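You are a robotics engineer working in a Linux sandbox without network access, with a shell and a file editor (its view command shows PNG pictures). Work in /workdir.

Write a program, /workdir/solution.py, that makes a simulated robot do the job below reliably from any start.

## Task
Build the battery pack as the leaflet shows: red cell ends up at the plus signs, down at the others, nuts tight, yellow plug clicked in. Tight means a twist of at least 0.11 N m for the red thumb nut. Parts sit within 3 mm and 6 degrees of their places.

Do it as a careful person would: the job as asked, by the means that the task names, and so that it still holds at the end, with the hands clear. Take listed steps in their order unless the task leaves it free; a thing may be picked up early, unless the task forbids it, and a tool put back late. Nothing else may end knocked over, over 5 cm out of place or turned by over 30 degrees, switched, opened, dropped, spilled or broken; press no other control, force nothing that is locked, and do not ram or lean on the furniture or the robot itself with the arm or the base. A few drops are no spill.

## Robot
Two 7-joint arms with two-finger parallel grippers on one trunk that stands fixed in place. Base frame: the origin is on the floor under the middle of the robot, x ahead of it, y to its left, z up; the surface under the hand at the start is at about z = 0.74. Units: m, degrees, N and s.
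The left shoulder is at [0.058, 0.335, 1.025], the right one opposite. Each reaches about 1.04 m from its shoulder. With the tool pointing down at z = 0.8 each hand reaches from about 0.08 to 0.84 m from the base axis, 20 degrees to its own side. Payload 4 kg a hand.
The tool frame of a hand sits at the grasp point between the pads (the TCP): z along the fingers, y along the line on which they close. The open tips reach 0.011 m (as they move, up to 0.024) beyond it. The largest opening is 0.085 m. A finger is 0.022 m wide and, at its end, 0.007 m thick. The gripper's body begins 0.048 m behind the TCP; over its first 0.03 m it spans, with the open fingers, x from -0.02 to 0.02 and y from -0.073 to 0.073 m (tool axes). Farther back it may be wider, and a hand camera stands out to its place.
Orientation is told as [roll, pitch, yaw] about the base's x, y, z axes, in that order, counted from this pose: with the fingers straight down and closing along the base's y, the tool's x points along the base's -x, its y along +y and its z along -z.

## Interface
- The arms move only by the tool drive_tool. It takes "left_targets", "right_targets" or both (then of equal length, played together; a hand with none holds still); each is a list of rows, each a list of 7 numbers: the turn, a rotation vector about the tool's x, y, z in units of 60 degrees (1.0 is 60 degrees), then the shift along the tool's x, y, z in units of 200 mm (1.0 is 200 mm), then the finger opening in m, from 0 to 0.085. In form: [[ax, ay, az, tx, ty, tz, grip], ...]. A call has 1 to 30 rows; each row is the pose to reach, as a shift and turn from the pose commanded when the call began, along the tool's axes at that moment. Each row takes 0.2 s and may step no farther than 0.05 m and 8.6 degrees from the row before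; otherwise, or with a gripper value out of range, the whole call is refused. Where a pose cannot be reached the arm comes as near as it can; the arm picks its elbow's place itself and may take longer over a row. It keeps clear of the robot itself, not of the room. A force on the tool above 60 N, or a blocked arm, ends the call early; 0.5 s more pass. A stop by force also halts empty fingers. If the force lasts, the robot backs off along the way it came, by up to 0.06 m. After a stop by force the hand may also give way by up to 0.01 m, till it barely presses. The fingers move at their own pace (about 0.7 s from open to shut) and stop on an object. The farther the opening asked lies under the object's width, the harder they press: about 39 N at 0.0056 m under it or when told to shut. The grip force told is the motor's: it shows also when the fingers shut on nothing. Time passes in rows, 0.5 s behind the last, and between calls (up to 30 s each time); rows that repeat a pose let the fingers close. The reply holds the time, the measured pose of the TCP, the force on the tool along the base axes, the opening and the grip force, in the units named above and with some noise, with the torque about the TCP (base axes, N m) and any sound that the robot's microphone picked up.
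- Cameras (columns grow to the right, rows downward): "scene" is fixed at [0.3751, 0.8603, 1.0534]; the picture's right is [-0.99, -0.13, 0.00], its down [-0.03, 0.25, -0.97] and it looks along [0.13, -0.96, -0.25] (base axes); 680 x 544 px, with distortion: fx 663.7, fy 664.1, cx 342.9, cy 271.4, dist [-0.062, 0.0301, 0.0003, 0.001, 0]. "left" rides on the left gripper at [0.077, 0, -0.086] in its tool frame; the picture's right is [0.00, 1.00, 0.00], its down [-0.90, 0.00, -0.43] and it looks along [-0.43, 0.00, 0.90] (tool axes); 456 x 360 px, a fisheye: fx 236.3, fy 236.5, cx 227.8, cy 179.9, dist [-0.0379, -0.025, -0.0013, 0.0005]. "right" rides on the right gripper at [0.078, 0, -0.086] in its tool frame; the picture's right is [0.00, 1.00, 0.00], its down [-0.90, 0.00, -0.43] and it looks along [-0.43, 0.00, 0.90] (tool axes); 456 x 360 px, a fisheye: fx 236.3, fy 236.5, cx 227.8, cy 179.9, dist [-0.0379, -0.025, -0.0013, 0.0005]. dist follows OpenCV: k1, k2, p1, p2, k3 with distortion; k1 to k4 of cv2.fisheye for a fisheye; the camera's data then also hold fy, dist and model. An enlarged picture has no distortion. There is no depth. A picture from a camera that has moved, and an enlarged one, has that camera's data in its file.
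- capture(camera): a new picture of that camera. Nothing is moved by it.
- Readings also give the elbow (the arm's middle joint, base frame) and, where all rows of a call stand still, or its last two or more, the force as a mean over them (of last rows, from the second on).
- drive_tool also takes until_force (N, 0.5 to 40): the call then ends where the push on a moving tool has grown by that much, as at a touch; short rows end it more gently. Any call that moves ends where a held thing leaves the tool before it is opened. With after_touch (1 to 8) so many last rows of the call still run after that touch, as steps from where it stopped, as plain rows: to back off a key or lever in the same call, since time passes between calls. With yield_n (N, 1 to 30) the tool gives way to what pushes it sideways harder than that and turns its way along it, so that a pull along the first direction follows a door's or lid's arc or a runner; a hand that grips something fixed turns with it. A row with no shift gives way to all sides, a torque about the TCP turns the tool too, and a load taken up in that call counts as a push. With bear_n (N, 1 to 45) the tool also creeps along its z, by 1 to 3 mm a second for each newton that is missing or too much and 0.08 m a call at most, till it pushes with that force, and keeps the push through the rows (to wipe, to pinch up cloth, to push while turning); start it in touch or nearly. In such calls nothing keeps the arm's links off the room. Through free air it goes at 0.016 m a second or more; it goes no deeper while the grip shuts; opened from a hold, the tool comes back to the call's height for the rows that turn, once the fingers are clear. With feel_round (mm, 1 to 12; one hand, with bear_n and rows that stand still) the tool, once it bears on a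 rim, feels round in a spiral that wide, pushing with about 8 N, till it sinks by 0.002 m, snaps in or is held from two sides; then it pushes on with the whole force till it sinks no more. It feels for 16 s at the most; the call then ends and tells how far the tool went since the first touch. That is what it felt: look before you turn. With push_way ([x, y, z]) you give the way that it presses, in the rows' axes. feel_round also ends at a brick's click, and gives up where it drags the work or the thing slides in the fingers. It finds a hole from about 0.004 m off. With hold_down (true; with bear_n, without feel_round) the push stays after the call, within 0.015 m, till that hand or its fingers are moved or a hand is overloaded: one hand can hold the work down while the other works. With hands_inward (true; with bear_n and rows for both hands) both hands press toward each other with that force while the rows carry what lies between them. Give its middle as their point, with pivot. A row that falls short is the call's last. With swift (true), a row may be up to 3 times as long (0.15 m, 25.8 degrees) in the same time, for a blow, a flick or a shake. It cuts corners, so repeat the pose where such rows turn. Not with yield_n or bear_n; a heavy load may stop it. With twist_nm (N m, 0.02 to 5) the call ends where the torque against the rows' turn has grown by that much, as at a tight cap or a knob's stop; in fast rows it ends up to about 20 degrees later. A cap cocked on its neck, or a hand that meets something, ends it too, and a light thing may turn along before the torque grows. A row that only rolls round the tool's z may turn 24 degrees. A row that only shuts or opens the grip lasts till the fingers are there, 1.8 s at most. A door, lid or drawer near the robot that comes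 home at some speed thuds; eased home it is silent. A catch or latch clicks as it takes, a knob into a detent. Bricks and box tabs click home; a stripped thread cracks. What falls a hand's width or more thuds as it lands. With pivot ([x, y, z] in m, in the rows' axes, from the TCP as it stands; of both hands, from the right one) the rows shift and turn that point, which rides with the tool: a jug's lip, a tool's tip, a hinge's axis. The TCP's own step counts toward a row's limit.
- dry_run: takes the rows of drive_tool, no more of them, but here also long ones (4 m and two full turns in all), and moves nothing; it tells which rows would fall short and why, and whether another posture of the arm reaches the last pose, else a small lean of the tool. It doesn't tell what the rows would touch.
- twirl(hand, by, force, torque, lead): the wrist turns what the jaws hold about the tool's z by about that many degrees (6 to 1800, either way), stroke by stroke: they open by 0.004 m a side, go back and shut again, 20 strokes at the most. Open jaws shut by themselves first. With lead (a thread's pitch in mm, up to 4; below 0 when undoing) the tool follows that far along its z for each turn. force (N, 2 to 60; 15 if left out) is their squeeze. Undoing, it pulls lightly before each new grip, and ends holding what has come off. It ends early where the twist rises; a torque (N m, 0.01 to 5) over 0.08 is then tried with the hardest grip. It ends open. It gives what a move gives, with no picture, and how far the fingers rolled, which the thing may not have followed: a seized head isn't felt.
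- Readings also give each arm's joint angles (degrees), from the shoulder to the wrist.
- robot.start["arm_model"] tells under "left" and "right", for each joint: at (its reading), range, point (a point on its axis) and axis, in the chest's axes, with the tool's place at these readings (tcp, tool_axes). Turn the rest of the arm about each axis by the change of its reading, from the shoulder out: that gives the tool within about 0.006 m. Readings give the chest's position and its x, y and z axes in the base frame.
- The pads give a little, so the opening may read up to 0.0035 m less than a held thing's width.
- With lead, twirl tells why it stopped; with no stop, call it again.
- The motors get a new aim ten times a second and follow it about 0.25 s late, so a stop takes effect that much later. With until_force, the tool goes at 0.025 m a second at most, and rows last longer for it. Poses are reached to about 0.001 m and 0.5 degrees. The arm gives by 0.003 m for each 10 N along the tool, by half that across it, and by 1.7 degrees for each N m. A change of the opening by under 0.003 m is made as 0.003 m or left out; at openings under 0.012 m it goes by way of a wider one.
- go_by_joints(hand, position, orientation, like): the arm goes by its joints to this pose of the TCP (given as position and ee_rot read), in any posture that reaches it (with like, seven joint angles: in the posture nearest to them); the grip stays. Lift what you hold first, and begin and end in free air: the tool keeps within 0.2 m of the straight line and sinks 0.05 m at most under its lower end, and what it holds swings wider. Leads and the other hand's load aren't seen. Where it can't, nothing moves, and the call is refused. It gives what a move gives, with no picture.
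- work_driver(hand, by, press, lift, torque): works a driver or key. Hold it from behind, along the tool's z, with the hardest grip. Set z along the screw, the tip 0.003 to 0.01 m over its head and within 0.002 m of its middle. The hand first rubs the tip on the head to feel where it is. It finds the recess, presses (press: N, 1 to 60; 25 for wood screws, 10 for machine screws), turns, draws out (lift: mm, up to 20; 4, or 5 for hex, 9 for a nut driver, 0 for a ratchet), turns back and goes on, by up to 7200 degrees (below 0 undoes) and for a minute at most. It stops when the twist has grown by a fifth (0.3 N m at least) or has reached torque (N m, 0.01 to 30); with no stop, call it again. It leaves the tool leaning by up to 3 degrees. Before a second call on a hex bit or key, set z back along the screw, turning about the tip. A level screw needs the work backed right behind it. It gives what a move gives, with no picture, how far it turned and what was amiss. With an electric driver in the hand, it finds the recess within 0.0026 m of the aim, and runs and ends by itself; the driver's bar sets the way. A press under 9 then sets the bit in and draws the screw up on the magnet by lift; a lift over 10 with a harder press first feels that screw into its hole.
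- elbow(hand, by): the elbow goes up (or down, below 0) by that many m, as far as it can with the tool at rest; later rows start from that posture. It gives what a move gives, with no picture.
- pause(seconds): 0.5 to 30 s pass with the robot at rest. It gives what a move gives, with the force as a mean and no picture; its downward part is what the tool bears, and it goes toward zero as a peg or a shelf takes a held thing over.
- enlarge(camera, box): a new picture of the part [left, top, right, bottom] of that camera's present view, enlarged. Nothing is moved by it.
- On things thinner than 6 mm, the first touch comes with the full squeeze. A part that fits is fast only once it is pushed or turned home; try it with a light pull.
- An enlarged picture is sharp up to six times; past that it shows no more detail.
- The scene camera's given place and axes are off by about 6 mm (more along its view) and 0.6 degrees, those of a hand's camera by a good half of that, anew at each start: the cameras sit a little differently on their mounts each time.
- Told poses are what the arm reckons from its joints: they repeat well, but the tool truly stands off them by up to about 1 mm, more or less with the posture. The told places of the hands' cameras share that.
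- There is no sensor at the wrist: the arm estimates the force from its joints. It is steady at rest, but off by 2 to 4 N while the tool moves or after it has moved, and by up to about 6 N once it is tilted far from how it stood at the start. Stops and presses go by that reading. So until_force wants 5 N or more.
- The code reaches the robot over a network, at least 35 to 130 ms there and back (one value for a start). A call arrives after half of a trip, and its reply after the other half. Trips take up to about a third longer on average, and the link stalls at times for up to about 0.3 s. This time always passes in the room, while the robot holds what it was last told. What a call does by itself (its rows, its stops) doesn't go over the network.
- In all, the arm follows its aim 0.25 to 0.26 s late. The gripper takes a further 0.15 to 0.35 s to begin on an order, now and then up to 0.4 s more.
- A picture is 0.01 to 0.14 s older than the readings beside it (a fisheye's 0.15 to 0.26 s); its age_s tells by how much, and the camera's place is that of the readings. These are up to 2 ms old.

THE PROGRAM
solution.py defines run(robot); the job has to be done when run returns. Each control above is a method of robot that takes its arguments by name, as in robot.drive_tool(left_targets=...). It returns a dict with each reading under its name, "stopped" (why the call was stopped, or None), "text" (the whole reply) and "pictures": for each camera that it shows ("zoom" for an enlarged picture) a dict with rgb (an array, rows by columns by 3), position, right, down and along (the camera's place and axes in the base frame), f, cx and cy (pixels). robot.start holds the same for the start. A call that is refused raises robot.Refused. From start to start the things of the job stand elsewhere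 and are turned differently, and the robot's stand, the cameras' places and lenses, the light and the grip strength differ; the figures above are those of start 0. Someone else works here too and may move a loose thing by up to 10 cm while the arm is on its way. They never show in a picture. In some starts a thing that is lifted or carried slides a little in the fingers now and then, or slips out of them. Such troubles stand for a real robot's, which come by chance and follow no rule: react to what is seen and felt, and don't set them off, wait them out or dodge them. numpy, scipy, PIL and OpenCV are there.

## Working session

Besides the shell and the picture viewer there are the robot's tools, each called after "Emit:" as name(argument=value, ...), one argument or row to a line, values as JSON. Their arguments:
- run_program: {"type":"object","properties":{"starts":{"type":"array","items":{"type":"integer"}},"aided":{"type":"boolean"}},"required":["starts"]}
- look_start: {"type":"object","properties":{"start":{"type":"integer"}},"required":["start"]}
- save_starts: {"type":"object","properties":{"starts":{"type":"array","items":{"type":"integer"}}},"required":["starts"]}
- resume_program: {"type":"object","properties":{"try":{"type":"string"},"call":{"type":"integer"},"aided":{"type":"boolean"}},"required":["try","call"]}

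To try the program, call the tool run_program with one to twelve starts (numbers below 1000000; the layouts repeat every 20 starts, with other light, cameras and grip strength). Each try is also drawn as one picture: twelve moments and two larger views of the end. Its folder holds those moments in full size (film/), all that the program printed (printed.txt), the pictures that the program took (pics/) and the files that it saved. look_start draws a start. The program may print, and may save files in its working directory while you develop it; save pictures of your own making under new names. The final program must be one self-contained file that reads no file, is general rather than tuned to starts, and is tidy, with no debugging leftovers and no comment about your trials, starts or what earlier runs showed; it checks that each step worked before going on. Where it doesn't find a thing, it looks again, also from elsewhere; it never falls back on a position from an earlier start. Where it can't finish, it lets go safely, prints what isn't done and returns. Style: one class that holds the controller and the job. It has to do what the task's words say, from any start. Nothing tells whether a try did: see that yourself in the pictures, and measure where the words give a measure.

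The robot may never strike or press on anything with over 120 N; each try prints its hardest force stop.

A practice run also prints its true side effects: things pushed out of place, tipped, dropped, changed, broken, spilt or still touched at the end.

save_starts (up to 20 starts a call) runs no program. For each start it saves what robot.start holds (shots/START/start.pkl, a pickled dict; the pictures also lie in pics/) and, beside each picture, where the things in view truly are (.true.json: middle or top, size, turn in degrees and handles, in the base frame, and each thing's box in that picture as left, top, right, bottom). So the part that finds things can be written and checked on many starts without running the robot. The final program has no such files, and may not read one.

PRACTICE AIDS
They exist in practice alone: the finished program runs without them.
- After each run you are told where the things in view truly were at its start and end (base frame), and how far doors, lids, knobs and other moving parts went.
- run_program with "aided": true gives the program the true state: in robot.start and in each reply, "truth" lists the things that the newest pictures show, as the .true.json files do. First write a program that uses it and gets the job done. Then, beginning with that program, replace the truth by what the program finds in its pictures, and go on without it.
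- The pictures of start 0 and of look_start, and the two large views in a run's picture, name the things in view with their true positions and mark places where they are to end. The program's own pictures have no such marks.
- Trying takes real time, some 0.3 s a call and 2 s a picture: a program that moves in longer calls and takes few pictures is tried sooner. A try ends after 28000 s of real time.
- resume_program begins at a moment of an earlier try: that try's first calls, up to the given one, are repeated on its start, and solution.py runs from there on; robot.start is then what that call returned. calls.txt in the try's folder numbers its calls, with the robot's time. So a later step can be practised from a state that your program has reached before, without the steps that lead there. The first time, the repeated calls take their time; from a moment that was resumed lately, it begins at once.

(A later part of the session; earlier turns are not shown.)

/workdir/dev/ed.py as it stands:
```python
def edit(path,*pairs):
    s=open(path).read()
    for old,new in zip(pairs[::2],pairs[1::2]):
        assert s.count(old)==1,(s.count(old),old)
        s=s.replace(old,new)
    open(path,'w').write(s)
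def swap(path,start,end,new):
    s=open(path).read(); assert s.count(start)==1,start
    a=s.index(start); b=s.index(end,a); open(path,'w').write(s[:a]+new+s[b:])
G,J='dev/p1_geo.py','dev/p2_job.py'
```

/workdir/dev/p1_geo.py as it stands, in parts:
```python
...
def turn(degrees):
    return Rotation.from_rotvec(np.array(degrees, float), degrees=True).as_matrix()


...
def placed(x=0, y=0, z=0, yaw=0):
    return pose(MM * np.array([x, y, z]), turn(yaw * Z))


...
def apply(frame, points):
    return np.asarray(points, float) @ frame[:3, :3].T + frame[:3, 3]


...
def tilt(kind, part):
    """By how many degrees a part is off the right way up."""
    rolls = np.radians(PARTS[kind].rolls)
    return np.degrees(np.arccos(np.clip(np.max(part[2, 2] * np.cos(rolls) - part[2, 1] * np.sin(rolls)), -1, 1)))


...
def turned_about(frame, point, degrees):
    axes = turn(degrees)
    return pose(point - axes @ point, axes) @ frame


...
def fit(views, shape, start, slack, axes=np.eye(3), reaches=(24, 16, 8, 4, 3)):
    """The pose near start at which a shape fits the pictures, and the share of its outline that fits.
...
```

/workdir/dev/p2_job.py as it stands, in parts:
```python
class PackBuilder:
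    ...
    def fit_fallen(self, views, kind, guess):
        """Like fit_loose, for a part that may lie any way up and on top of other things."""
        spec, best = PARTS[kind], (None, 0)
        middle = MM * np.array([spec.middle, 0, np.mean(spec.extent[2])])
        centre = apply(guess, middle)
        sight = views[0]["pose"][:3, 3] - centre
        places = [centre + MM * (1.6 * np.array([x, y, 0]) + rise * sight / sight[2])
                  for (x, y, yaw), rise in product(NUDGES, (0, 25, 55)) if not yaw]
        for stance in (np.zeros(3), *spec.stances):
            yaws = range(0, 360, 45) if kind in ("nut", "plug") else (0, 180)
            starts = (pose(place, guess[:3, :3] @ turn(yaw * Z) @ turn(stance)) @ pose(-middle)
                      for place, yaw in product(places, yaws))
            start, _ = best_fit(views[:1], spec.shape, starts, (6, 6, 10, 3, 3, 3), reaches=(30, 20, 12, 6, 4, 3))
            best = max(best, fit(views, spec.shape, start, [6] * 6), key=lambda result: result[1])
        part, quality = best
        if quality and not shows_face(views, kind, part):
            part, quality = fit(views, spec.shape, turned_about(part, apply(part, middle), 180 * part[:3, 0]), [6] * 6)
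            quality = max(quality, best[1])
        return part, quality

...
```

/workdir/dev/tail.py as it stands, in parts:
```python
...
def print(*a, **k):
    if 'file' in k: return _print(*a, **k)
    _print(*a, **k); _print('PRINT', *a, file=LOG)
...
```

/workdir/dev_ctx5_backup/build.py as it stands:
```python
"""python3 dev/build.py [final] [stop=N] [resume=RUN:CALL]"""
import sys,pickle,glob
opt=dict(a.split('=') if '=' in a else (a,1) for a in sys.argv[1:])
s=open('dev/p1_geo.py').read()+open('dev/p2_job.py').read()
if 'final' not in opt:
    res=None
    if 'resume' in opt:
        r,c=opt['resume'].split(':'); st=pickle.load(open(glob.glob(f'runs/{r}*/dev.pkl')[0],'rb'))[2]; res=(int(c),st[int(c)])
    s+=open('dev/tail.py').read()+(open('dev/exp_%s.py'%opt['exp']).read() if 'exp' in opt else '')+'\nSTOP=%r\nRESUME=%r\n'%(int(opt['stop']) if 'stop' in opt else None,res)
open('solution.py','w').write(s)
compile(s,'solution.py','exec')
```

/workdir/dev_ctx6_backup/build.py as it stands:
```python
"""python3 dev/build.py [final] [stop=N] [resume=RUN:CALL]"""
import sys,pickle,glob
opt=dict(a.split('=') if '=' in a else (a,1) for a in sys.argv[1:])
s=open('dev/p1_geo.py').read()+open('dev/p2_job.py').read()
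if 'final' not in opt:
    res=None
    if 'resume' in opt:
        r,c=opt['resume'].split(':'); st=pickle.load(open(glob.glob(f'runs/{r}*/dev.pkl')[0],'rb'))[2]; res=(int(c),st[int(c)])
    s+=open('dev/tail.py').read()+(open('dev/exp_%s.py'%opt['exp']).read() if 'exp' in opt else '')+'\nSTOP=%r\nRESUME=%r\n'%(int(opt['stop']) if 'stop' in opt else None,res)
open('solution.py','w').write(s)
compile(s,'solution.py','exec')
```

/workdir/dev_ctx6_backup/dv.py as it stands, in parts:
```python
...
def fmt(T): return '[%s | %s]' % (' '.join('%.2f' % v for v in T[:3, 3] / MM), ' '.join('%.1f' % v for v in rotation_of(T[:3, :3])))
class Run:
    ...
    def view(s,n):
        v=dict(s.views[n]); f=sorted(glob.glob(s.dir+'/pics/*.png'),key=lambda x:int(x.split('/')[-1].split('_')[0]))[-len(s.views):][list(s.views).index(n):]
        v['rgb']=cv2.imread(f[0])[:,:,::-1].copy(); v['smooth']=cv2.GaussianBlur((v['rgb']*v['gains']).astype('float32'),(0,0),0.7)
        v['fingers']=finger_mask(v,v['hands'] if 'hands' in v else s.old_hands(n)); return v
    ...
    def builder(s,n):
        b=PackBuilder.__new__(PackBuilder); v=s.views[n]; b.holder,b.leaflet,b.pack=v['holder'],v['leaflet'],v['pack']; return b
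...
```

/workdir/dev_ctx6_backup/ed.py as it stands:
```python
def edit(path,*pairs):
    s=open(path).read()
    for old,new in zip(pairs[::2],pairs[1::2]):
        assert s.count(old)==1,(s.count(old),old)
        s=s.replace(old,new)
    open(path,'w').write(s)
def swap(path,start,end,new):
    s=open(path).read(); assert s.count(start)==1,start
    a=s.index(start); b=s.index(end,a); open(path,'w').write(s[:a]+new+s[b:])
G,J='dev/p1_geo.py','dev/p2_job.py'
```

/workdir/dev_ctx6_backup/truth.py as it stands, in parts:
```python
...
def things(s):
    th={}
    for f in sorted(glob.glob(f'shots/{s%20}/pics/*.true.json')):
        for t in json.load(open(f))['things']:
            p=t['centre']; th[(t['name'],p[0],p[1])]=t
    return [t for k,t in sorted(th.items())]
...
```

View /workdir/dev/m.png

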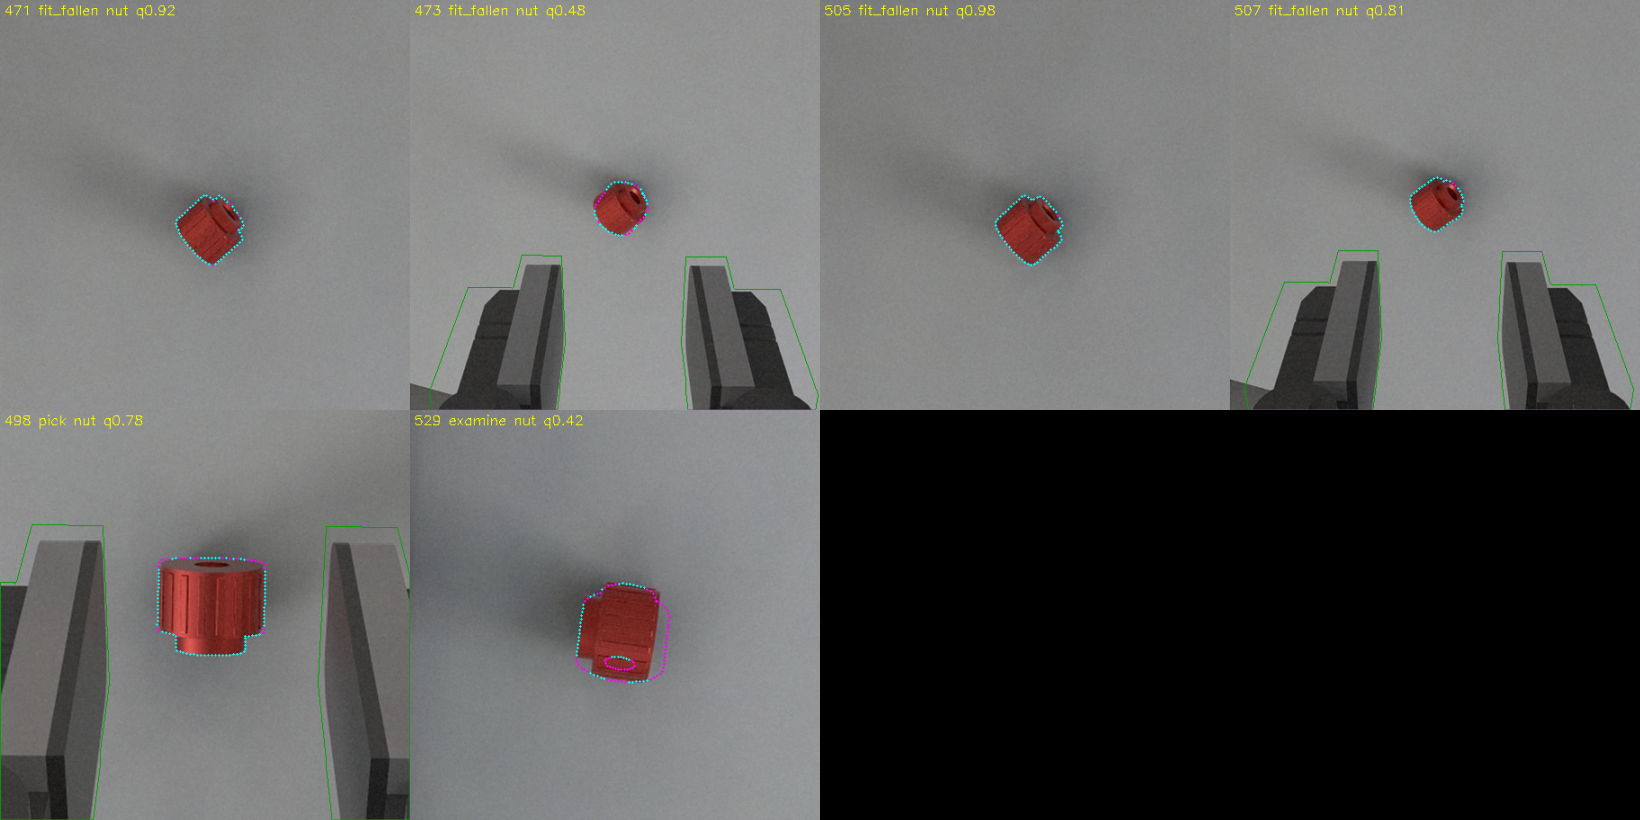

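```bash
cd /workdir && cat > /tmp/e.py <<'E'
import sys; sys.path.insert(0,'dev')
from ed import *
edit(J,'''            best = max(best, fit(views, spec.shape, start, [6] * 6), key=lambda result: result[1])
''','''            lean = np.degrees(np.cross(start[:3, :3] @ turn(-stance) @ Z, Z))
            for share in (0, 1, 2):
                result = fit(views, spec.shape, turned_about(start, apply(start, middle), share * lean), [6] * 6)
                best = max(best, result, key=lambda result: result[1])
''','''for a part that may lie any way up and on top of other things."""''','''for a part that may lie any way up and on top of other things.

        One outline doesn't tell which way a part leans, so the second view is tried with either.
        """''')
E
python3 /tmp/e.py; cat > /tmp/t.py <<'E'
import sys; sys.path.insert(0,'dev')
from dv import *
import time
r=Run('014:309')
for a,b,yaw in((471,473,28),(491,493,44),(505,507,65)):
    t=time.time();B=r.builder(a); p,q=B.fit_fallen([r.view(a),r.view(b)],'nut',placed(842.4,336.3,740.6,yaw)); print(fmt(p),q,tilt('nut',p),apply(p,[0,0,.008]).round(4)*1000,time.time()-t)
E
python3 /tmp/t.py; python3 dev/build.py
```

```text
[836.27 331.69 747.93 | 45.2 100.0 98.7] 0.7523809523809524 91.1676548682726 [842.2 337.1 747.8] 1.467846393585205
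[836.54 331.95 746.97 | 35.1 100.2 92.5] 0.8557692307692307 90.5480266173727 [842.5 337.3 746.9] 1.4081649780273438
[836.40 331.90 746.89 | 47.1 100.6 100.5] 0.7961165048543689 91.39364669013517 [842.3 337.4 746.7] 1.4263322353363037
```

```bash
cd /workdir && ls && ls runs | tail -20 && wc -l dev/p1_geo.py dev/p2_job.py solution.py
```

```text
dev
dev_ctx2_backup
dev_ctx4_backup
dev_ctx5_backup
dev_ctx6_backup
pics
runs
shots
solution.py
start0
012_start211
012_start214
012_start216
012_start217
013_start205
013_start209
014_start300
014_start301
014_start306
014_start309
014_start310
014_start311
014_start313
014_start314
014_start315
014_start317
014_start318
014_start319
015_start310
017_start313
   645 dev/p1_geo.py
   895 dev/p2_job.py
  1634 solution.py
  3174 total
```

```bash
cd /workdir && cat dev/p2_job.py | head -520
```

```text
class PackBuilder:
    """Drives the two arms and builds the pack. A step that doesn't work raises RuntimeError."""

    def __init__(self, robot):
        self.robot, self.readings = robot, robot.start
        self.opening = dict.fromkeys(SIDES, WIDEST)
        self.aim = {hand: self.tool(hand) for hand in SIDES}
        self.held = dict.fromkeys(SIDES)
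        self.cameras = {hand: SimpleNamespace(lens=robot.start["pictures"][hand], correction=np.eye(4), gains=1,
                                              mount=inverse(self.tool(hand)) @ told_pose(robot.start["pictures"][hand]))
                        for hand in SIDES}
        self.holder = pose((0.55, 0, BENCH_HEIGHT), turn(-90 * Z))
        self.leaflet = np.zeros((0, 3))
        self.pack = HOLDER_POINTS
        self.plus, self.fitted, self.bumps, self.spilled, self.wound = [], [], [], set(), set(SIDES)
        self.located = self.over_seat = self.entered = self.snapped = False

    # Moving the arms.

    def call(self, control, **arguments):
        reply = getattr(self.robot, control)(**arguments)
        self.readings = {**self.readings, **reply}
        self.snapped |= any(row.startswith("heard") and ("snap" in row or "click" in row)
                            for row in reply["text"].splitlines())
        return reply

    def tool(self, hand):
        axes = Rotation.from_euler("xyz", self.readings[hand + "_ee_rot"], degrees=True).as_matrix()
        return pose(self.readings[hand + "_position"], axes @ DOWN)

    def height(self, frame):
        return (frame[2, 3] - self.holder[2, 3]) / MM

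    def drive(self, hand, path, pressing=False, **options):
        """Runs the tool through the poses and tells whether it was stopped at a touch.

        Rows count from the commanded pose, which is reckoned along as the aim. The readings correct
        that reckoning in free air, but not while the tool may be pressing on something.
        """
        for first in range(0, len(path), 30):
            targets = path[first:first + 30]
            steps = [inverse(self.aim[hand]) @ target for target in targets]
            rows = [np.r_[rotation_of(step[:3, :3]) / 60, step[:3, 3] / 0.2, self.opening[hand] * MM].tolist()
                    for step in steps]
            reply = self.call("drive_tool", **{hand + "_targets": rows}, **options)
            stopped, limited, tool = reply["stopped"], "out of reach" in reply["text"], self.tool(hand)
            distance, angle = gap(targets[-1], tool)
            trust = 1 if stopped or limited else 0 if pressing else 1 if distance > 1.5 or angle > 0.9 else 0.25
            self.aim[hand] = between(targets[-1], tool, trust)
            if stopped and "held thing" in stopped:
                self.call("pause", seconds=0.5)
            self.check_hold(hand)
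            if limited and (distance > 10 or angle > 5):
                self.wound.add(hand)
                raise RuntimeError(f"the {hand} arm is at its limit")
            if stopped and not options:
                raise RuntimeError(f"the {hand} arm was {stopped}")
            if stopped:
                return True
        return False

    def move(self, hand, target, step=25, rest=0, **options):
        return self.drive(hand, line(self.aim[hand], target, step) + [target] * rest, **options)

    def bear(self, hand, force, rows=15, **options):
        """Pushes straight down. The push stays on afterwards."""
        self.drive(hand, [self.aim[hand]] * rows, bear_n=force, push_way=(-self.aim[hand][2, :3]).tolist(), **options)
        self.aim[hand] = raised(self.tool(hand), -GIVE * self.readings[hand + "_contact_force"][2])

    def lift(self, hand, millimetres, rest=0):
        """Goes straight up from where the tool is, however hard it was pressing."""
        tool = self.tool(hand)
        target = within_reach(hand, raised(tool, millimetres), FULL_REACH)
        self.drive(hand, [tool] + line(tool, target, 10) + [target] * rest)
        if gap(self.tool(hand), target)[0] > 4:
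            self.move(hand, target, rest=rest)

    def settle(self, hand, target):
        for allowed in (0.8, 0.8, 2):
            self.move(hand, target, rest=1)
            distance, angle = gap(self.tool(hand), target)
            if distance < allowed and angle < allowed / 2:
                return
        raise RuntimeError(f"the {hand} hand doesn't reach its place")

    def route(self, hand, target, level):
        """A path to a target on which hand and part cross the bench at a level or above it.

        Large moves and turns are made well in front of the leaflet, and in the lane if a part is held.
        """
        def aloft(tool):
            low = (apply(tool, bulk)[:, 2].min() - self.holder[2, 3]) / MM
            return within_reach(hand, raised(tool, max(level - low, 0)), FULL_REACH)

        def withdrawn(tool):
            across = (inverse(self.holder) @ tool)[1, 3]
            depth = across - PARTS[held.kind].lane * MM if held else max(across, tool[0, 3] - 0.56, 0)
            return pose(tool[:3, 3] - depth * self.holder[:3, 1], tool[:3, :3])

        held, here, bulk = self.held[hand], self.aim[hand], hand_corners(self.opening[hand])
        step = 22 if held else 40
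        if held:
            bulk = np.vstack([bulk, apply(inverse(held.grasp), block(*PARTS[held.kind].extent))])
        if gap(here, self.aim[OTHER[hand]])[0] < 95:
            here = here @ placed(z=-60)
        roll = SIDES[hand] * self.readings[hand + "_joint angles"][6]
        winding = (twist_and_swing(target, middle_twist(hand, target))[0]
                   - twist_and_swing(here, middle_twist(hand, here) - roll)[0])
        out, back = [aloft(here)], [aloft(target)]
        if abs(winding) > 20 or np.linalg.norm((target - here)[:2, 3]) > 70 * MM:
            out, back = out + [withdrawn(out[0])], [withdrawn(back[0])] + back
        stops, points = out + back, [self.aim[hand], here, out[0]]
        for start, end in zip(stops, stops[1:]):
            points += map(aloft, line(start, end, step, winding if start is out[-1] else 0, 7.4))
        legs = [(start, end) for start, end in zip(points, points[1:] + [target]) if max(gap(start, end)) > 0.1]
        return [tool for start, end in legs for tool in line(start, end, step + 6)]

    def travel(self, hand, target):
        """Goes over everything on the bench. A part is carried gently, and no higher than it has to be."""
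        def free(tool):
            return min(clearance(fixtures, tool, held.width),
                       distances(fixtures, tool @ inverse(held.grasp), PARTS[held.kind].extent).min()) > 7

        held, start, fixtures = self.held[hand], self.aim[hand], self.fixtures()
        for level in LEVELS if held else LEVELS[-1:]:
            path = self.route(hand, target, level)
            if held and all(free(tool) for tool, following in zip([start] + path, path)
                            if np.linalg.norm((following - start)[:2, 3]) > MM):
                break
        self.drive(hand, path + [target] * 3)

    def park(self, hand):
        place = PARKING * [1, SIDES[hand], 1]
        if np.linalg.norm(self.tool(hand)[:3, 3] - place) > 20 * MM:
            self.travel(hand, pose(place, tool_axes(PARKED_TWIST * SIDES[hand])))

    def unwind(self):
        """Parks each arm whose joints may be wound up, and gives it a posture that leaves them room."""
        while self.wound:
            hand = min(self.wound)
            self.attempt(self.park, hand)
            self.wound.remove(hand)
            with suppress(self.robot.Refused):
                self.call("go_by_joints", hand=hand, position=(PARKING * [1, SIDES[hand], 1]).tolist(),
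                          orientation=[0, 0, PARKED_TWIST * SIDES[hand]], like=PARKED_JOINTS)
                self.aim[hand] = self.tool(hand)

    def make_room_for(self, hand):
        self.park(OTHER[hand])

    def set_fingers(self, hand, opening):
        self.opening[hand] = opening
        self.drive(hand, [self.aim[hand]], pressing=True)

    def take_hold(self, kind, choice):
        hand = choice.hand
        self.set_fingers(hand, 0)
        if not -4 < self.readings[hand + "_opening"] / MM - choice.width < 2.5:
            self.set_fingers(hand, choice.width + PLAY)
            self.move(hand, self.aim[hand] @ placed(z=-40))
            raise RuntimeError(f"the {hand} hand missed the {kind}")
        self.held[hand] = SimpleNamespace(kind=kind, width=choice.width, grasp=choice.grasp, troubles=0)

    def check_hold(self, hand):
        held = self.held[hand]
        if held and self.readings[hand + "_opening"] / MM < held.width - 6:
            self.held[hand] = None
            self.spilled.add(held.kind)
            raise RuntimeError(f"the {held.kind} slipped out of the {hand} hand")

    def let_go(self, hand):
        width, self.held[hand] = self.held[hand].width, None
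        self.set_fingers(hand, width + PLAY)

    def held_part(self, hand):
        return self.tool(hand) @ inverse(self.held[hand].grasp)

    # Choosing poses.

    def fixtures(self):
        return np.vstack([apply(self.holder, self.pack), self.leaflet, *self.bumps])

    def strain(self, hand, tool, opening, obstacles):
        """How awkward a tool pose is; infinite where it is out of reach or the hand would hit something."""
        reach = stretch(hand, tool)
        if not LEAST_REACH < reach <= FULL_REACH or wrist_bend(hand, tool) > 108:
            return np.inf
        room = clearance(obstacles, tool, opening)
        middle = middle_twist(hand, tool)
        twist = twist_and_swing(tool, middle)[0]
        return (np.inf if room < -1 else 4 * max(6 - room, 0) + max(reach - EASY_REACH, 0) / MM
                + 0.1 * max(abs(twist - middle) - 100, 0) + 2 * max(abs(twist - middle) - 150, 0))

    def best_grasp(self, hand, options, part, obstacles, later=None):
        """The easiest of the grasps of a part, or None. later(grasp, width) is the cost of what follows."""
        best, least = None, np.inf
        for grasp, width, cost in sorted(options, key=lambda option: option[2]):
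            if cost < least:
                cost += self.strain(hand, part @ grasp, width + PLAY, obstacles)
            if cost < least and later:
                cost += later(grasp, width)
            if cost < least:
                best, least = SimpleNamespace(hand=hand, grasp=grasp, width=width, cost=cost), cost
        return best

    def placing(self, hand, kind, seat, grasp, width):
        """The cost of setting a part on its seat with a grasp, and the easier way round to do it."""
        options, fixtures = [], self.fixtures()
        for yaw in (0, 180):
            option = turned_about(seat, seat[:3, 3], yaw * Z)
            tools = [raised(self.holder @ option @ grasp, above) for above in (0, PARTS[kind].stroke + 4)]
            options.append((sum(self.strain(hand, tool, width + PLAY, fixtures) for tool in tools), option))
        return min(options, key=lambda option: option[0])

    def vantage(self, hand, point, twist, height, slant=0.15):
        """A free tool pose, as near the twist as can be, whose camera looks down on a point."""
        best, fixtures = (np.inf, None), self.fixtures()
        for shift, extra in product((0, 60 * Y, -60 * Y, -70 * X, 120 * Y, -120 * Y), (0, 45, -45, 90, -90, 180)):
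            axes = tool_axes(twist + extra)
            eye = point + MM * (height * (Z + slant * axes[:, 0]) + shift)
            tool = within_reach(hand, pose(eye - axes @ self.cameras[hand].mount[:3, 3], axes), about=point)
            cost = 0.1 * (abs(extra) + np.linalg.norm(shift))
            if cost < best[0]:
                best = min(best, (cost + self.strain(hand, tool, WIDEST + 20, fixtures), tool), key=lambda o: o[0])
        if best[1] is None:
            raise RuntimeError(f"the {hand} camera can't be brought over its aim")
        return best[1]

    # Seeing.

    def view(self, hand, picture):
        camera = self.cameras[hand]
        smooth = cv2.GaussianBlur((picture["rgb"] * camera.gains).astype(np.float32), (0, 0), 0.7)
        view = {**picture, "pose": told_pose(picture) @ camera.correction, "smooth": smooth}
        hands = [(self.tool(side), self.readings[side + "_opening"] / MM) for side in SIDES]
        return {**view, "fingers": finger_mask(view, hands)}

    def capture(self, hand):
        return self.view(hand, self.call("capture", camera=hand)["pictures"][hand])

    def zoom(self, hand, points, margin=10):
        """An enlarged picture of the points."""
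        camera = self.cameras[hand]
        pixels = project({**camera.lens, "pose": self.tool(hand) @ camera.mount @ camera.correction}, points)
        size = np.array(camera.lens["rgb"].shape[1::-1])
        low, high = np.clip(pixels.min(0), 0, size), np.clip(pixels.max(0), 0, size)
        half = int(np.clip((high - low).max() / 2 + margin, 38, size.min() / 2))
        middle = np.clip((low + high) / 2, half, size - half).astype(int)
        box = np.r_[middle - half, middle + half].tolist()
        return self.view(hand, self.call("enlarge", camera=hand, box=box)["pictures"]["zoom"])

    def close_ups(self, hand, kind, part):
        """Enlarged pictures of a part: one, or one for each half of a long part."""
        (start, end), width, heights = PARTS[kind].extent
        spans = [(start, 0), (0, end)] if end - start > 100 else [(start, end)]
        return [self.zoom(hand, apply(part, block(span, width, heights))) for span in spans]

    def plan_view(self, view, height, hidden_by=()):
        """A wide picture laid on a level over the bench, and where it shows that level."""
        level = raised(self.holder, height)
        pixels = project(view, apply(level, PLAN))
        seen = ((pixels[..., 1] > 1) & (pixels[..., 1] < FINGER_ROW)
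                & (np.linalg.norm(pixels - [view["cx"], view["cy"]], axis=2) < IMAGE_RADIUS)).astype(np.uint8)
        eye = apply(inverse(level), view["pose"][:3, 3])
        for points in hidden_by:
            points = apply(inverse(level), points)
            points = points[points[:, 2] < 0.9 * eye[2]]
            shadow = eye + (points - eye) * (eye[2] / (eye[2] - points[:, 2:]))
            corners = np.round((shadow - PLAN[0, 0])[:, :2] / MM / PLAN_STEP).astype(np.int32)
            cv2.fillConvexPoly(seen, cv2.convexHull(corners), 0)
        return sample(view["smooth"], pixels), seen > 0

    def bench_view(self, view, height, hidden_by=None):
        """A plan view without the leaflet, and without the pack or the given pieces of it."""
        pieces = [self.pack[self.pack[:, 2] > 7 * MM]] if hidden_by is None else hidden_by
        rgb, seen = self.plan_view(view, height, [self.leaflet] + [apply(self.holder, piece) for piece in pieces])
        return rgb, ~grown(~seen, 3)

    def spot(self, view, kind):
        """Rough poses of what may be loose parts of a kind in a wide picture.

        One that has fallen may lie on the pack, and show larger or smaller than usual.
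        """
        spec, hidden_by, leeway = PARTS[kind], None, (1, 1)
        if kind in self.spilled and kind != "frame":
            hidden_by = [apply(seat, block(*spec.extent)) for name, seat in self.fitted if name == kind]
            hidden_by, leeway = hidden_by + [SOCKET_SHAPE[0][0]], (0.2, 3)
        rgb, seen = self.bench_view(view, spec.seen_at, hidden_by)
        if kind == "frame":
            place, score = match_frame(rgb, seen)
            return [self.holder @ place] if score > 0.1 else []
        guesses, red = [], (likeness(rgb, "red") > 0.5) & seen
        for points, own in blobs((likeness(rgb, spec.colour) > 0.5) & seen):
            area, middle, yaw = len(points) * PLAN_STEP ** 2, points.mean(0), long_way(points)
            if leeway[0] * spec.area[0] < area < leeway[1] * spec.area[1]:
                red_end = PLAN[red & grown(own, 9)][:, :2] / MM
                if kind == "cell" and len(red_end):
                    yaw = np.degrees(np.arctan2(*(red_end.mean(0) - middle)[::-1]))
                guesses.append(placed(*middle, spec.lies_at, yaw) @ placed(x=-spec.middle))
        return [self.holder @ guess for guess in sorted(guesses, key=lambda guess: np.linalg.norm(guess[:2, 3]))]

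    def clutter(self, view, kind=None, part=None):
        """Points on the tops of the coloured things in a wide picture, apart from one part."""
        rgb, seen = self.bench_view(view, 11)
        found = [self.fixtures()]
        for colour, top in CLUTTER_HEIGHTS.items():
            for points, _ in blobs((likeness(rgb, colour) > 0.5) & seen):
                points = apply(self.holder, MM * np.c_[points, np.full(len(points), top)])
                if part is not None and (colour != "wood" or len(points) * PLAN_STEP ** 2 < 700):
                    points = points[beside(points, kind, part) > 6]
                found.append(points[::2])
        return np.vstack(found)

    def fit_loose(self, views, kind, guess, doubts=(0,)):
        """The pose near a guess of a part that lies still, and the share of its outline that fits."""
        spec = PARTS[kind]
        starts = (guess @ placed(spec.middle, yaw=doubt) @ placed(x - spec.middle, y, 0, yaw)
                  for (x, y, yaw), doubt in product(NUDGES, doubts))
        return best_fit(views, spec.shape, starts, (6, 6, spec.rise, 3, 3, 3))

    def fit_fallen(self, views, kind, guess):
        """Like fit_loose, for a part that may lie any way up and on top of other things.

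        One outline doesn't tell which way a part leans, so the second view is tried with either.
        """
        spec, best = PARTS[kind], (None, 0)
        middle = MM * np.array([spec.middle, 0, np.mean(spec.extent[2])])
        centre = apply(guess, middle)
        sight = views[0]["pose"][:3, 3] - centre
        places = [centre + MM * (1.6 * np.array([x, y, 0]) + rise * sight / sight[2])
                  for (x, y, yaw), rise in product(NUDGES, (0, 25, 55)) if not yaw]
        for stance in (np.zeros(3), *spec.stances):
            yaws = range(0, 360, 45) if kind in ("nut", "plug") else (0, 180)
            starts = (pose(place, guess[:3, :3] @ turn(yaw * Z) @ turn(stance)) @ pose(-middle)
                      for place, yaw in product(places, yaws))
            start, _ = best_fit(views[:1], spec.shape, starts, (6, 6, 10, 3, 3, 3), reaches=(30, 20, 12, 6, 4, 3))
            lean = np.degrees(np.cross(start[:3, :3] @ turn(-stance) @ Z, Z))
            for share in (0, 1, 2):
                result = fit(views, spec.shape, turned_about(start, apply(start, middle), share * lean), [6] * 6)
                best = max(best, result, key=lambda result: result[1])
        part, quality = best
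        if quality and not shows_face(views, kind, part):
            part, quality = fit(views, spec.shape, turned_about(part, apply(part, middle), 180 * part[:3, 0]), [6] * 6)
            quality = max(quality, best[1])
        return part, quality

    def measure_held(self, hand):
        """Finds how the held part sits in the fingers; it may have slid or swung between them."""
        held, tool = self.held[hand], self.tool(hand)
        expected, pads = self.held_part(hand), apply(tool, 15 * MM * Z)
        starts = (raised(turned_about(expected, pads, swing * tool[:3, 1]), -slide)
                  for swing, slide in product((0, 12, -12, 30, -30), (0, 4, 8, -4, 13)))
        part, quality = best_fit(self.close_ups(hand, held.kind, expected), PARTS[held.kind].shape, starts,
                                 (3, 1, 3, 0.7, 5, 0.7), tool[:3, :3])
        if quality < FAIR_FIT:
            raise RuntimeError(f"the {held.kind} can't be made out in the {hand} hand")
        held.grasp = inverse(part) @ tool
        return part

    # Getting to know the bench.

    def balance_colours(self, hand):
        """Makes the bench round the holder a plain grey, and returns the picture that this was judged by."""
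        view = self.capture(hand)
        rgb, seen = self.plan_view(view, 0)
        near = (np.abs(PLAN[..., 0]) < 300 * MM) & (np.abs(PLAN[..., 1]) < 120 * MM)
        self.cameras[hand].gains *= BENCH_BRIGHTNESS / np.median(rgb[seen & near], axis=0)
        return self.view(hand, view)

    def find_holder(self):
        self.make_room_for("right")
        for x, y, lean in ((0.46, -0.03, 15), (0.52, -0.2, 20), (0.46, 0.14, 20), (0.38, -0.03, 0)):
            self.travel("right", pose((x, y, 1.03), tool_axes(0, -lean)))
            rgb, seen = self.plan_view(self.capture("right"), 12)
            place, score = match_holder(rgb, seen & (apply(self.holder, PLAN)[..., 0] < 0.84))
            if score > HOLDER_SCORE:
                self.holder = self.holder @ place
                return
        raise RuntimeError("the holder wasn't found")

    def study_front(self):
        """Reads the signs and finds the leaflet. Tells for each pocket whether it has a plus sign."""
        for side, back, height in ((0, 55, 240), (50, 70, 270), (-50, 40, 220)):
            place = apply(self.holder, MM * np.array([side, -back, height]))
            self.travel("right", within_reach("right", pose(place, tool_axes(heading(self.holder) + 90, -27))))
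            view = self.balance_colours("right")
            rgb, seen = self.plan_view(view, 12)
            place, score = match_holder(rgb, seen & (np.linalg.norm(PLAN, axis=2) < 180 * MM))
            if score < HOLDER_SCORE:
                continue
            self.holder = self.holder @ place
            leaflet = self.find_leaflet(view)
            face = self.zoom("right", apply(self.holder, block((-85, 85), (-18, -18), (5, 25))))
            signs = [project(face, apply(self.holder, block((x - 7, x + 7), (-18, -18), (5, 25), 1))) for x in POCKETS]
            plus = [likeness(sample(face["smooth"], sign[None]), "red").mean() > 0.08 for sign in signs]
            if leaflet is not None and sum(plus) == 3:
                self.leaflet = apply(leaflet, LEAFLET_POINTS)
                return plus
        raise RuntimeError("the signs or the leaflet weren't made out")

    def find_leaflet(self, view):
        """The middle of the leaflet's foot, from its two large blue drawings, or None."""
        def patches(height):
            rgb, seen = self.plan_view(view, height)
            return [points.mean(0) for points, _ in blobs((likeness(rgb, "blue") > 0.5) & seen)
                    if len(points) * PLAN_STEP ** 2 > 1200]

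        best, drawn = (330, None), (LEAFLET_DRAWINGS[1] - LEAFLET_DRAWINGS[0])[:2]
        for left, right in product(*map(patches, LEAFLET_DRAWINGS[:, 2])):
            yaw = np.degrees(np.arctan2(*(right - left)[::-1]) - np.arctan2(*drawn[::-1]))
            foot = placed(*(left + right) / 2, 0, yaw) @ placed(*-LEAFLET_DRAWINGS.mean(0)[:2])
            distance, angle = gap(foot, placed(y=LEAFLET_DISTANCE))
            oddness = distance + 6 * angle + 6 * abs(np.linalg.norm(right - left) - np.linalg.norm(drawn))
            if oddness < best[0]:
                best = oddness, self.holder @ foot
        return best[1]

    def contacts(self, view):
        """The contacts that are in plain sight: their places on the holder and their pixels."""
        warmth = view["smooth"][..., 0] - view["smooth"][..., 2]
        count, labels = cv2.connectedComponents((likeness(view["smooth"], "copper") > 0.5).astype(np.uint8))
        patches = [labels == label for label in range(1, count) if np.sum(labels == label) > 100]
        for x in POCKETS:
            rim = apply(self.holder, ring(x, CONTACT_HEIGHT, 5.1))
            sight, expected = view["pose"][:3, 3] - rim.mean(0), project(view, rim).astype(np.float32)
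            area = cv2.contourArea(expected)
            for patch in patches if sight[2] > 0.89 * np.linalg.norm(sight) else ():
                rows, columns = np.nonzero(cv2.dilate(patch.astype(np.uint8), np.ones((7, 7))))
                weights = np.clip((warmth[rows, columns] / np.median(warmth[patch]) - 0.15) / 0.7, 0, 1)
                pixel = np.average(np.c_[columns, rows], 0, weights)
                if 0.8 < weights.sum() / area < 1.15 and np.linalg.norm(pixel - expected.mean(0)) < 1.3 * area ** 0.5:
                    yield MM * np.array([x, 0, CONTACT_HEIGHT]), pixel

    def calibrate(self, hand):
        """Finds the camera's true place on the hand, and the holder's on the bench, from views all round it."""
        def errors(change):
            correction, place = pose(MM * change[:3], turn(change[3:6])), holder @ placed(*change[6:])
            misses = [(project({**view, "pose": told_pose(view) @ correction}, apply(place, point)) - pixel)
                      / view["f"] * 800 for view, point, pixel in sightings]
            return np.r_[np.ravel(misses), change[:3] / 4, change[3:6] / 0.4, (place[2, 3] - BENCH_HEIGHT) / MM / 2]

        self.make_room_for(hand)
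        holder, sightings, change = self.holder, [], np.zeros(10)
        camera = self.cameras[hand]
        for twist, along, across, height, lean in CALIBRATION_VIEWS:
            point = apply(self.holder, MM * np.array([along, across, CONTACT_HEIGHT]))
            tool = self.vantage(hand, point, heading(self.holder) + 90 + twist * SIDES[hand], height)
            self.travel(hand, turned_about(tool, point, -lean * Y) if tool[2, 2] < -0.99 else tool)
            if not sightings:
                self.balance_colours(hand)
            view = self.zoom(hand, apply(self.holder, block((-72, 72), (-8, 8), (10, 10))))
            sightings += [(view, point, pixel) for point, pixel in self.contacts(view)]
            if len(sightings) > 3:
                change = least_squares(errors, change, loss="soft_l1").x
                camera.correction = pose(MM * change[:3], turn(change[3:6]))
                self.holder = holder @ placed(*change[6:])
        if len(sightings) < 16 or np.median(np.abs(errors(change))) > 1.5:
            raise RuntimeError(f"the {hand} camera couldn't be calibrated")

    def locate(self, hand, kind, seat):
        """Measures anew where the holder is, by its studs or its socket. It can shift a little in its nest."""
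        features = {"plug": SOCKET_SHAPE, "nut": [STUD_SHAPE[int(seat[0, 3] > 0)]]}.get(kind, STUD_SHAPE)
        self.make_room_for(hand)
        for aside in (-38, -45, -55) if self.held[hand] else (0, -20, -35):
            views = []
            for cloud, _, _ in features:
                top = apply(self.holder, [cloud[:, 0].mean(), aside * MM, max(cloud[:, 2].max(), 70 * MM)])
                self.travel(hand, self.vantage(hand, top, 90 * SIDES[hand], 170, slant=0))
                views.append(self.zoom(hand, apply(self.holder, cloud)))
            slack = (2, 2, 0.01, 0.01, 0.01, 1 if len(features) > 1 else 0.01)
            holder, quality = fit(views, features, self.holder, slack, reaches=(20, 12, 6, 4, 3))
            if quality > FAIR_FIT:
                self.holder, self.located = holder, True
                return
        raise RuntimeError("the holder couldn't be measured")

    # Fetching parts.

    def search(self, kind):
        """Looks round the bench and yields each loose part of a kind, with the things round it.

        After a fall it begins at the holder, where the part would be in the way.
        """
        tried = []
        for hand in sorted(SIDES, key=lambda hand: hand != PARTS[kind].side):
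            for x, y in sorted(SURVEY_SPOTS[hand], key=lambda spot: kind in self.spilled and abs(spot[0])):
                self.make_room_for(hand)
                self.travel(hand, self.vantage(hand, apply(self.holder, (x * MM, y * MM, 0)), 90 * SIDES[hand], 370))
                for guess in self.spot(self.capture(hand), kind):
                    if all(gap(guess, other)[0] > 15 for other in tried):
                        tried.append(guess)
                        found = self.examine(hand, kind, guess)
                        if found:
                            yield found

    def examine(self, hand, kind, guess):
        """Measures a part from close above, if need be from two sides. It may have been moved since it was spotted."""
        spec, twist = PARTS[kind], 90 * SIDES[hand]
        height = 290 if spec.long else 210
        for _ in range(2):
            self.travel(hand, self.vantage(hand, guess[:3, 3], twist, height))
            wide = self.capture(hand)
            part = min(self.spot(wide, kind), key=lambda part: gap(part, guess)[0], default=None)
            if part is None or gap(part, guess)[0] > 130:
                return None
            moved, guess = gap(part, guess)[0] > 35, part
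            if not moved:
                break
        corners = apply(guess, block(*spec.extent))
        views = [self.zoom(hand, corners)]
        part, quality = self.fit_loose(views, kind, guess, spec.doubts)
        if quality < (SURE_FIT if kind in self.spilled else GOOD_FIT) or not shows_face(views, kind, part):
            views = [self.zoom(hand, corners, 45)]
            self.travel(hand, self.vantage(hand, guess[:3, 3], twist, height, slant=0.48))
            part, quality = self.fit_fallen(views + [self.zoom(hand, corners, 55)], kind, guess)
        if quality < FAIR_FIT:
            return None
        centre = apply(inverse(self.holder) @ part, MM * np.mean(spec.extent, axis=1))
```

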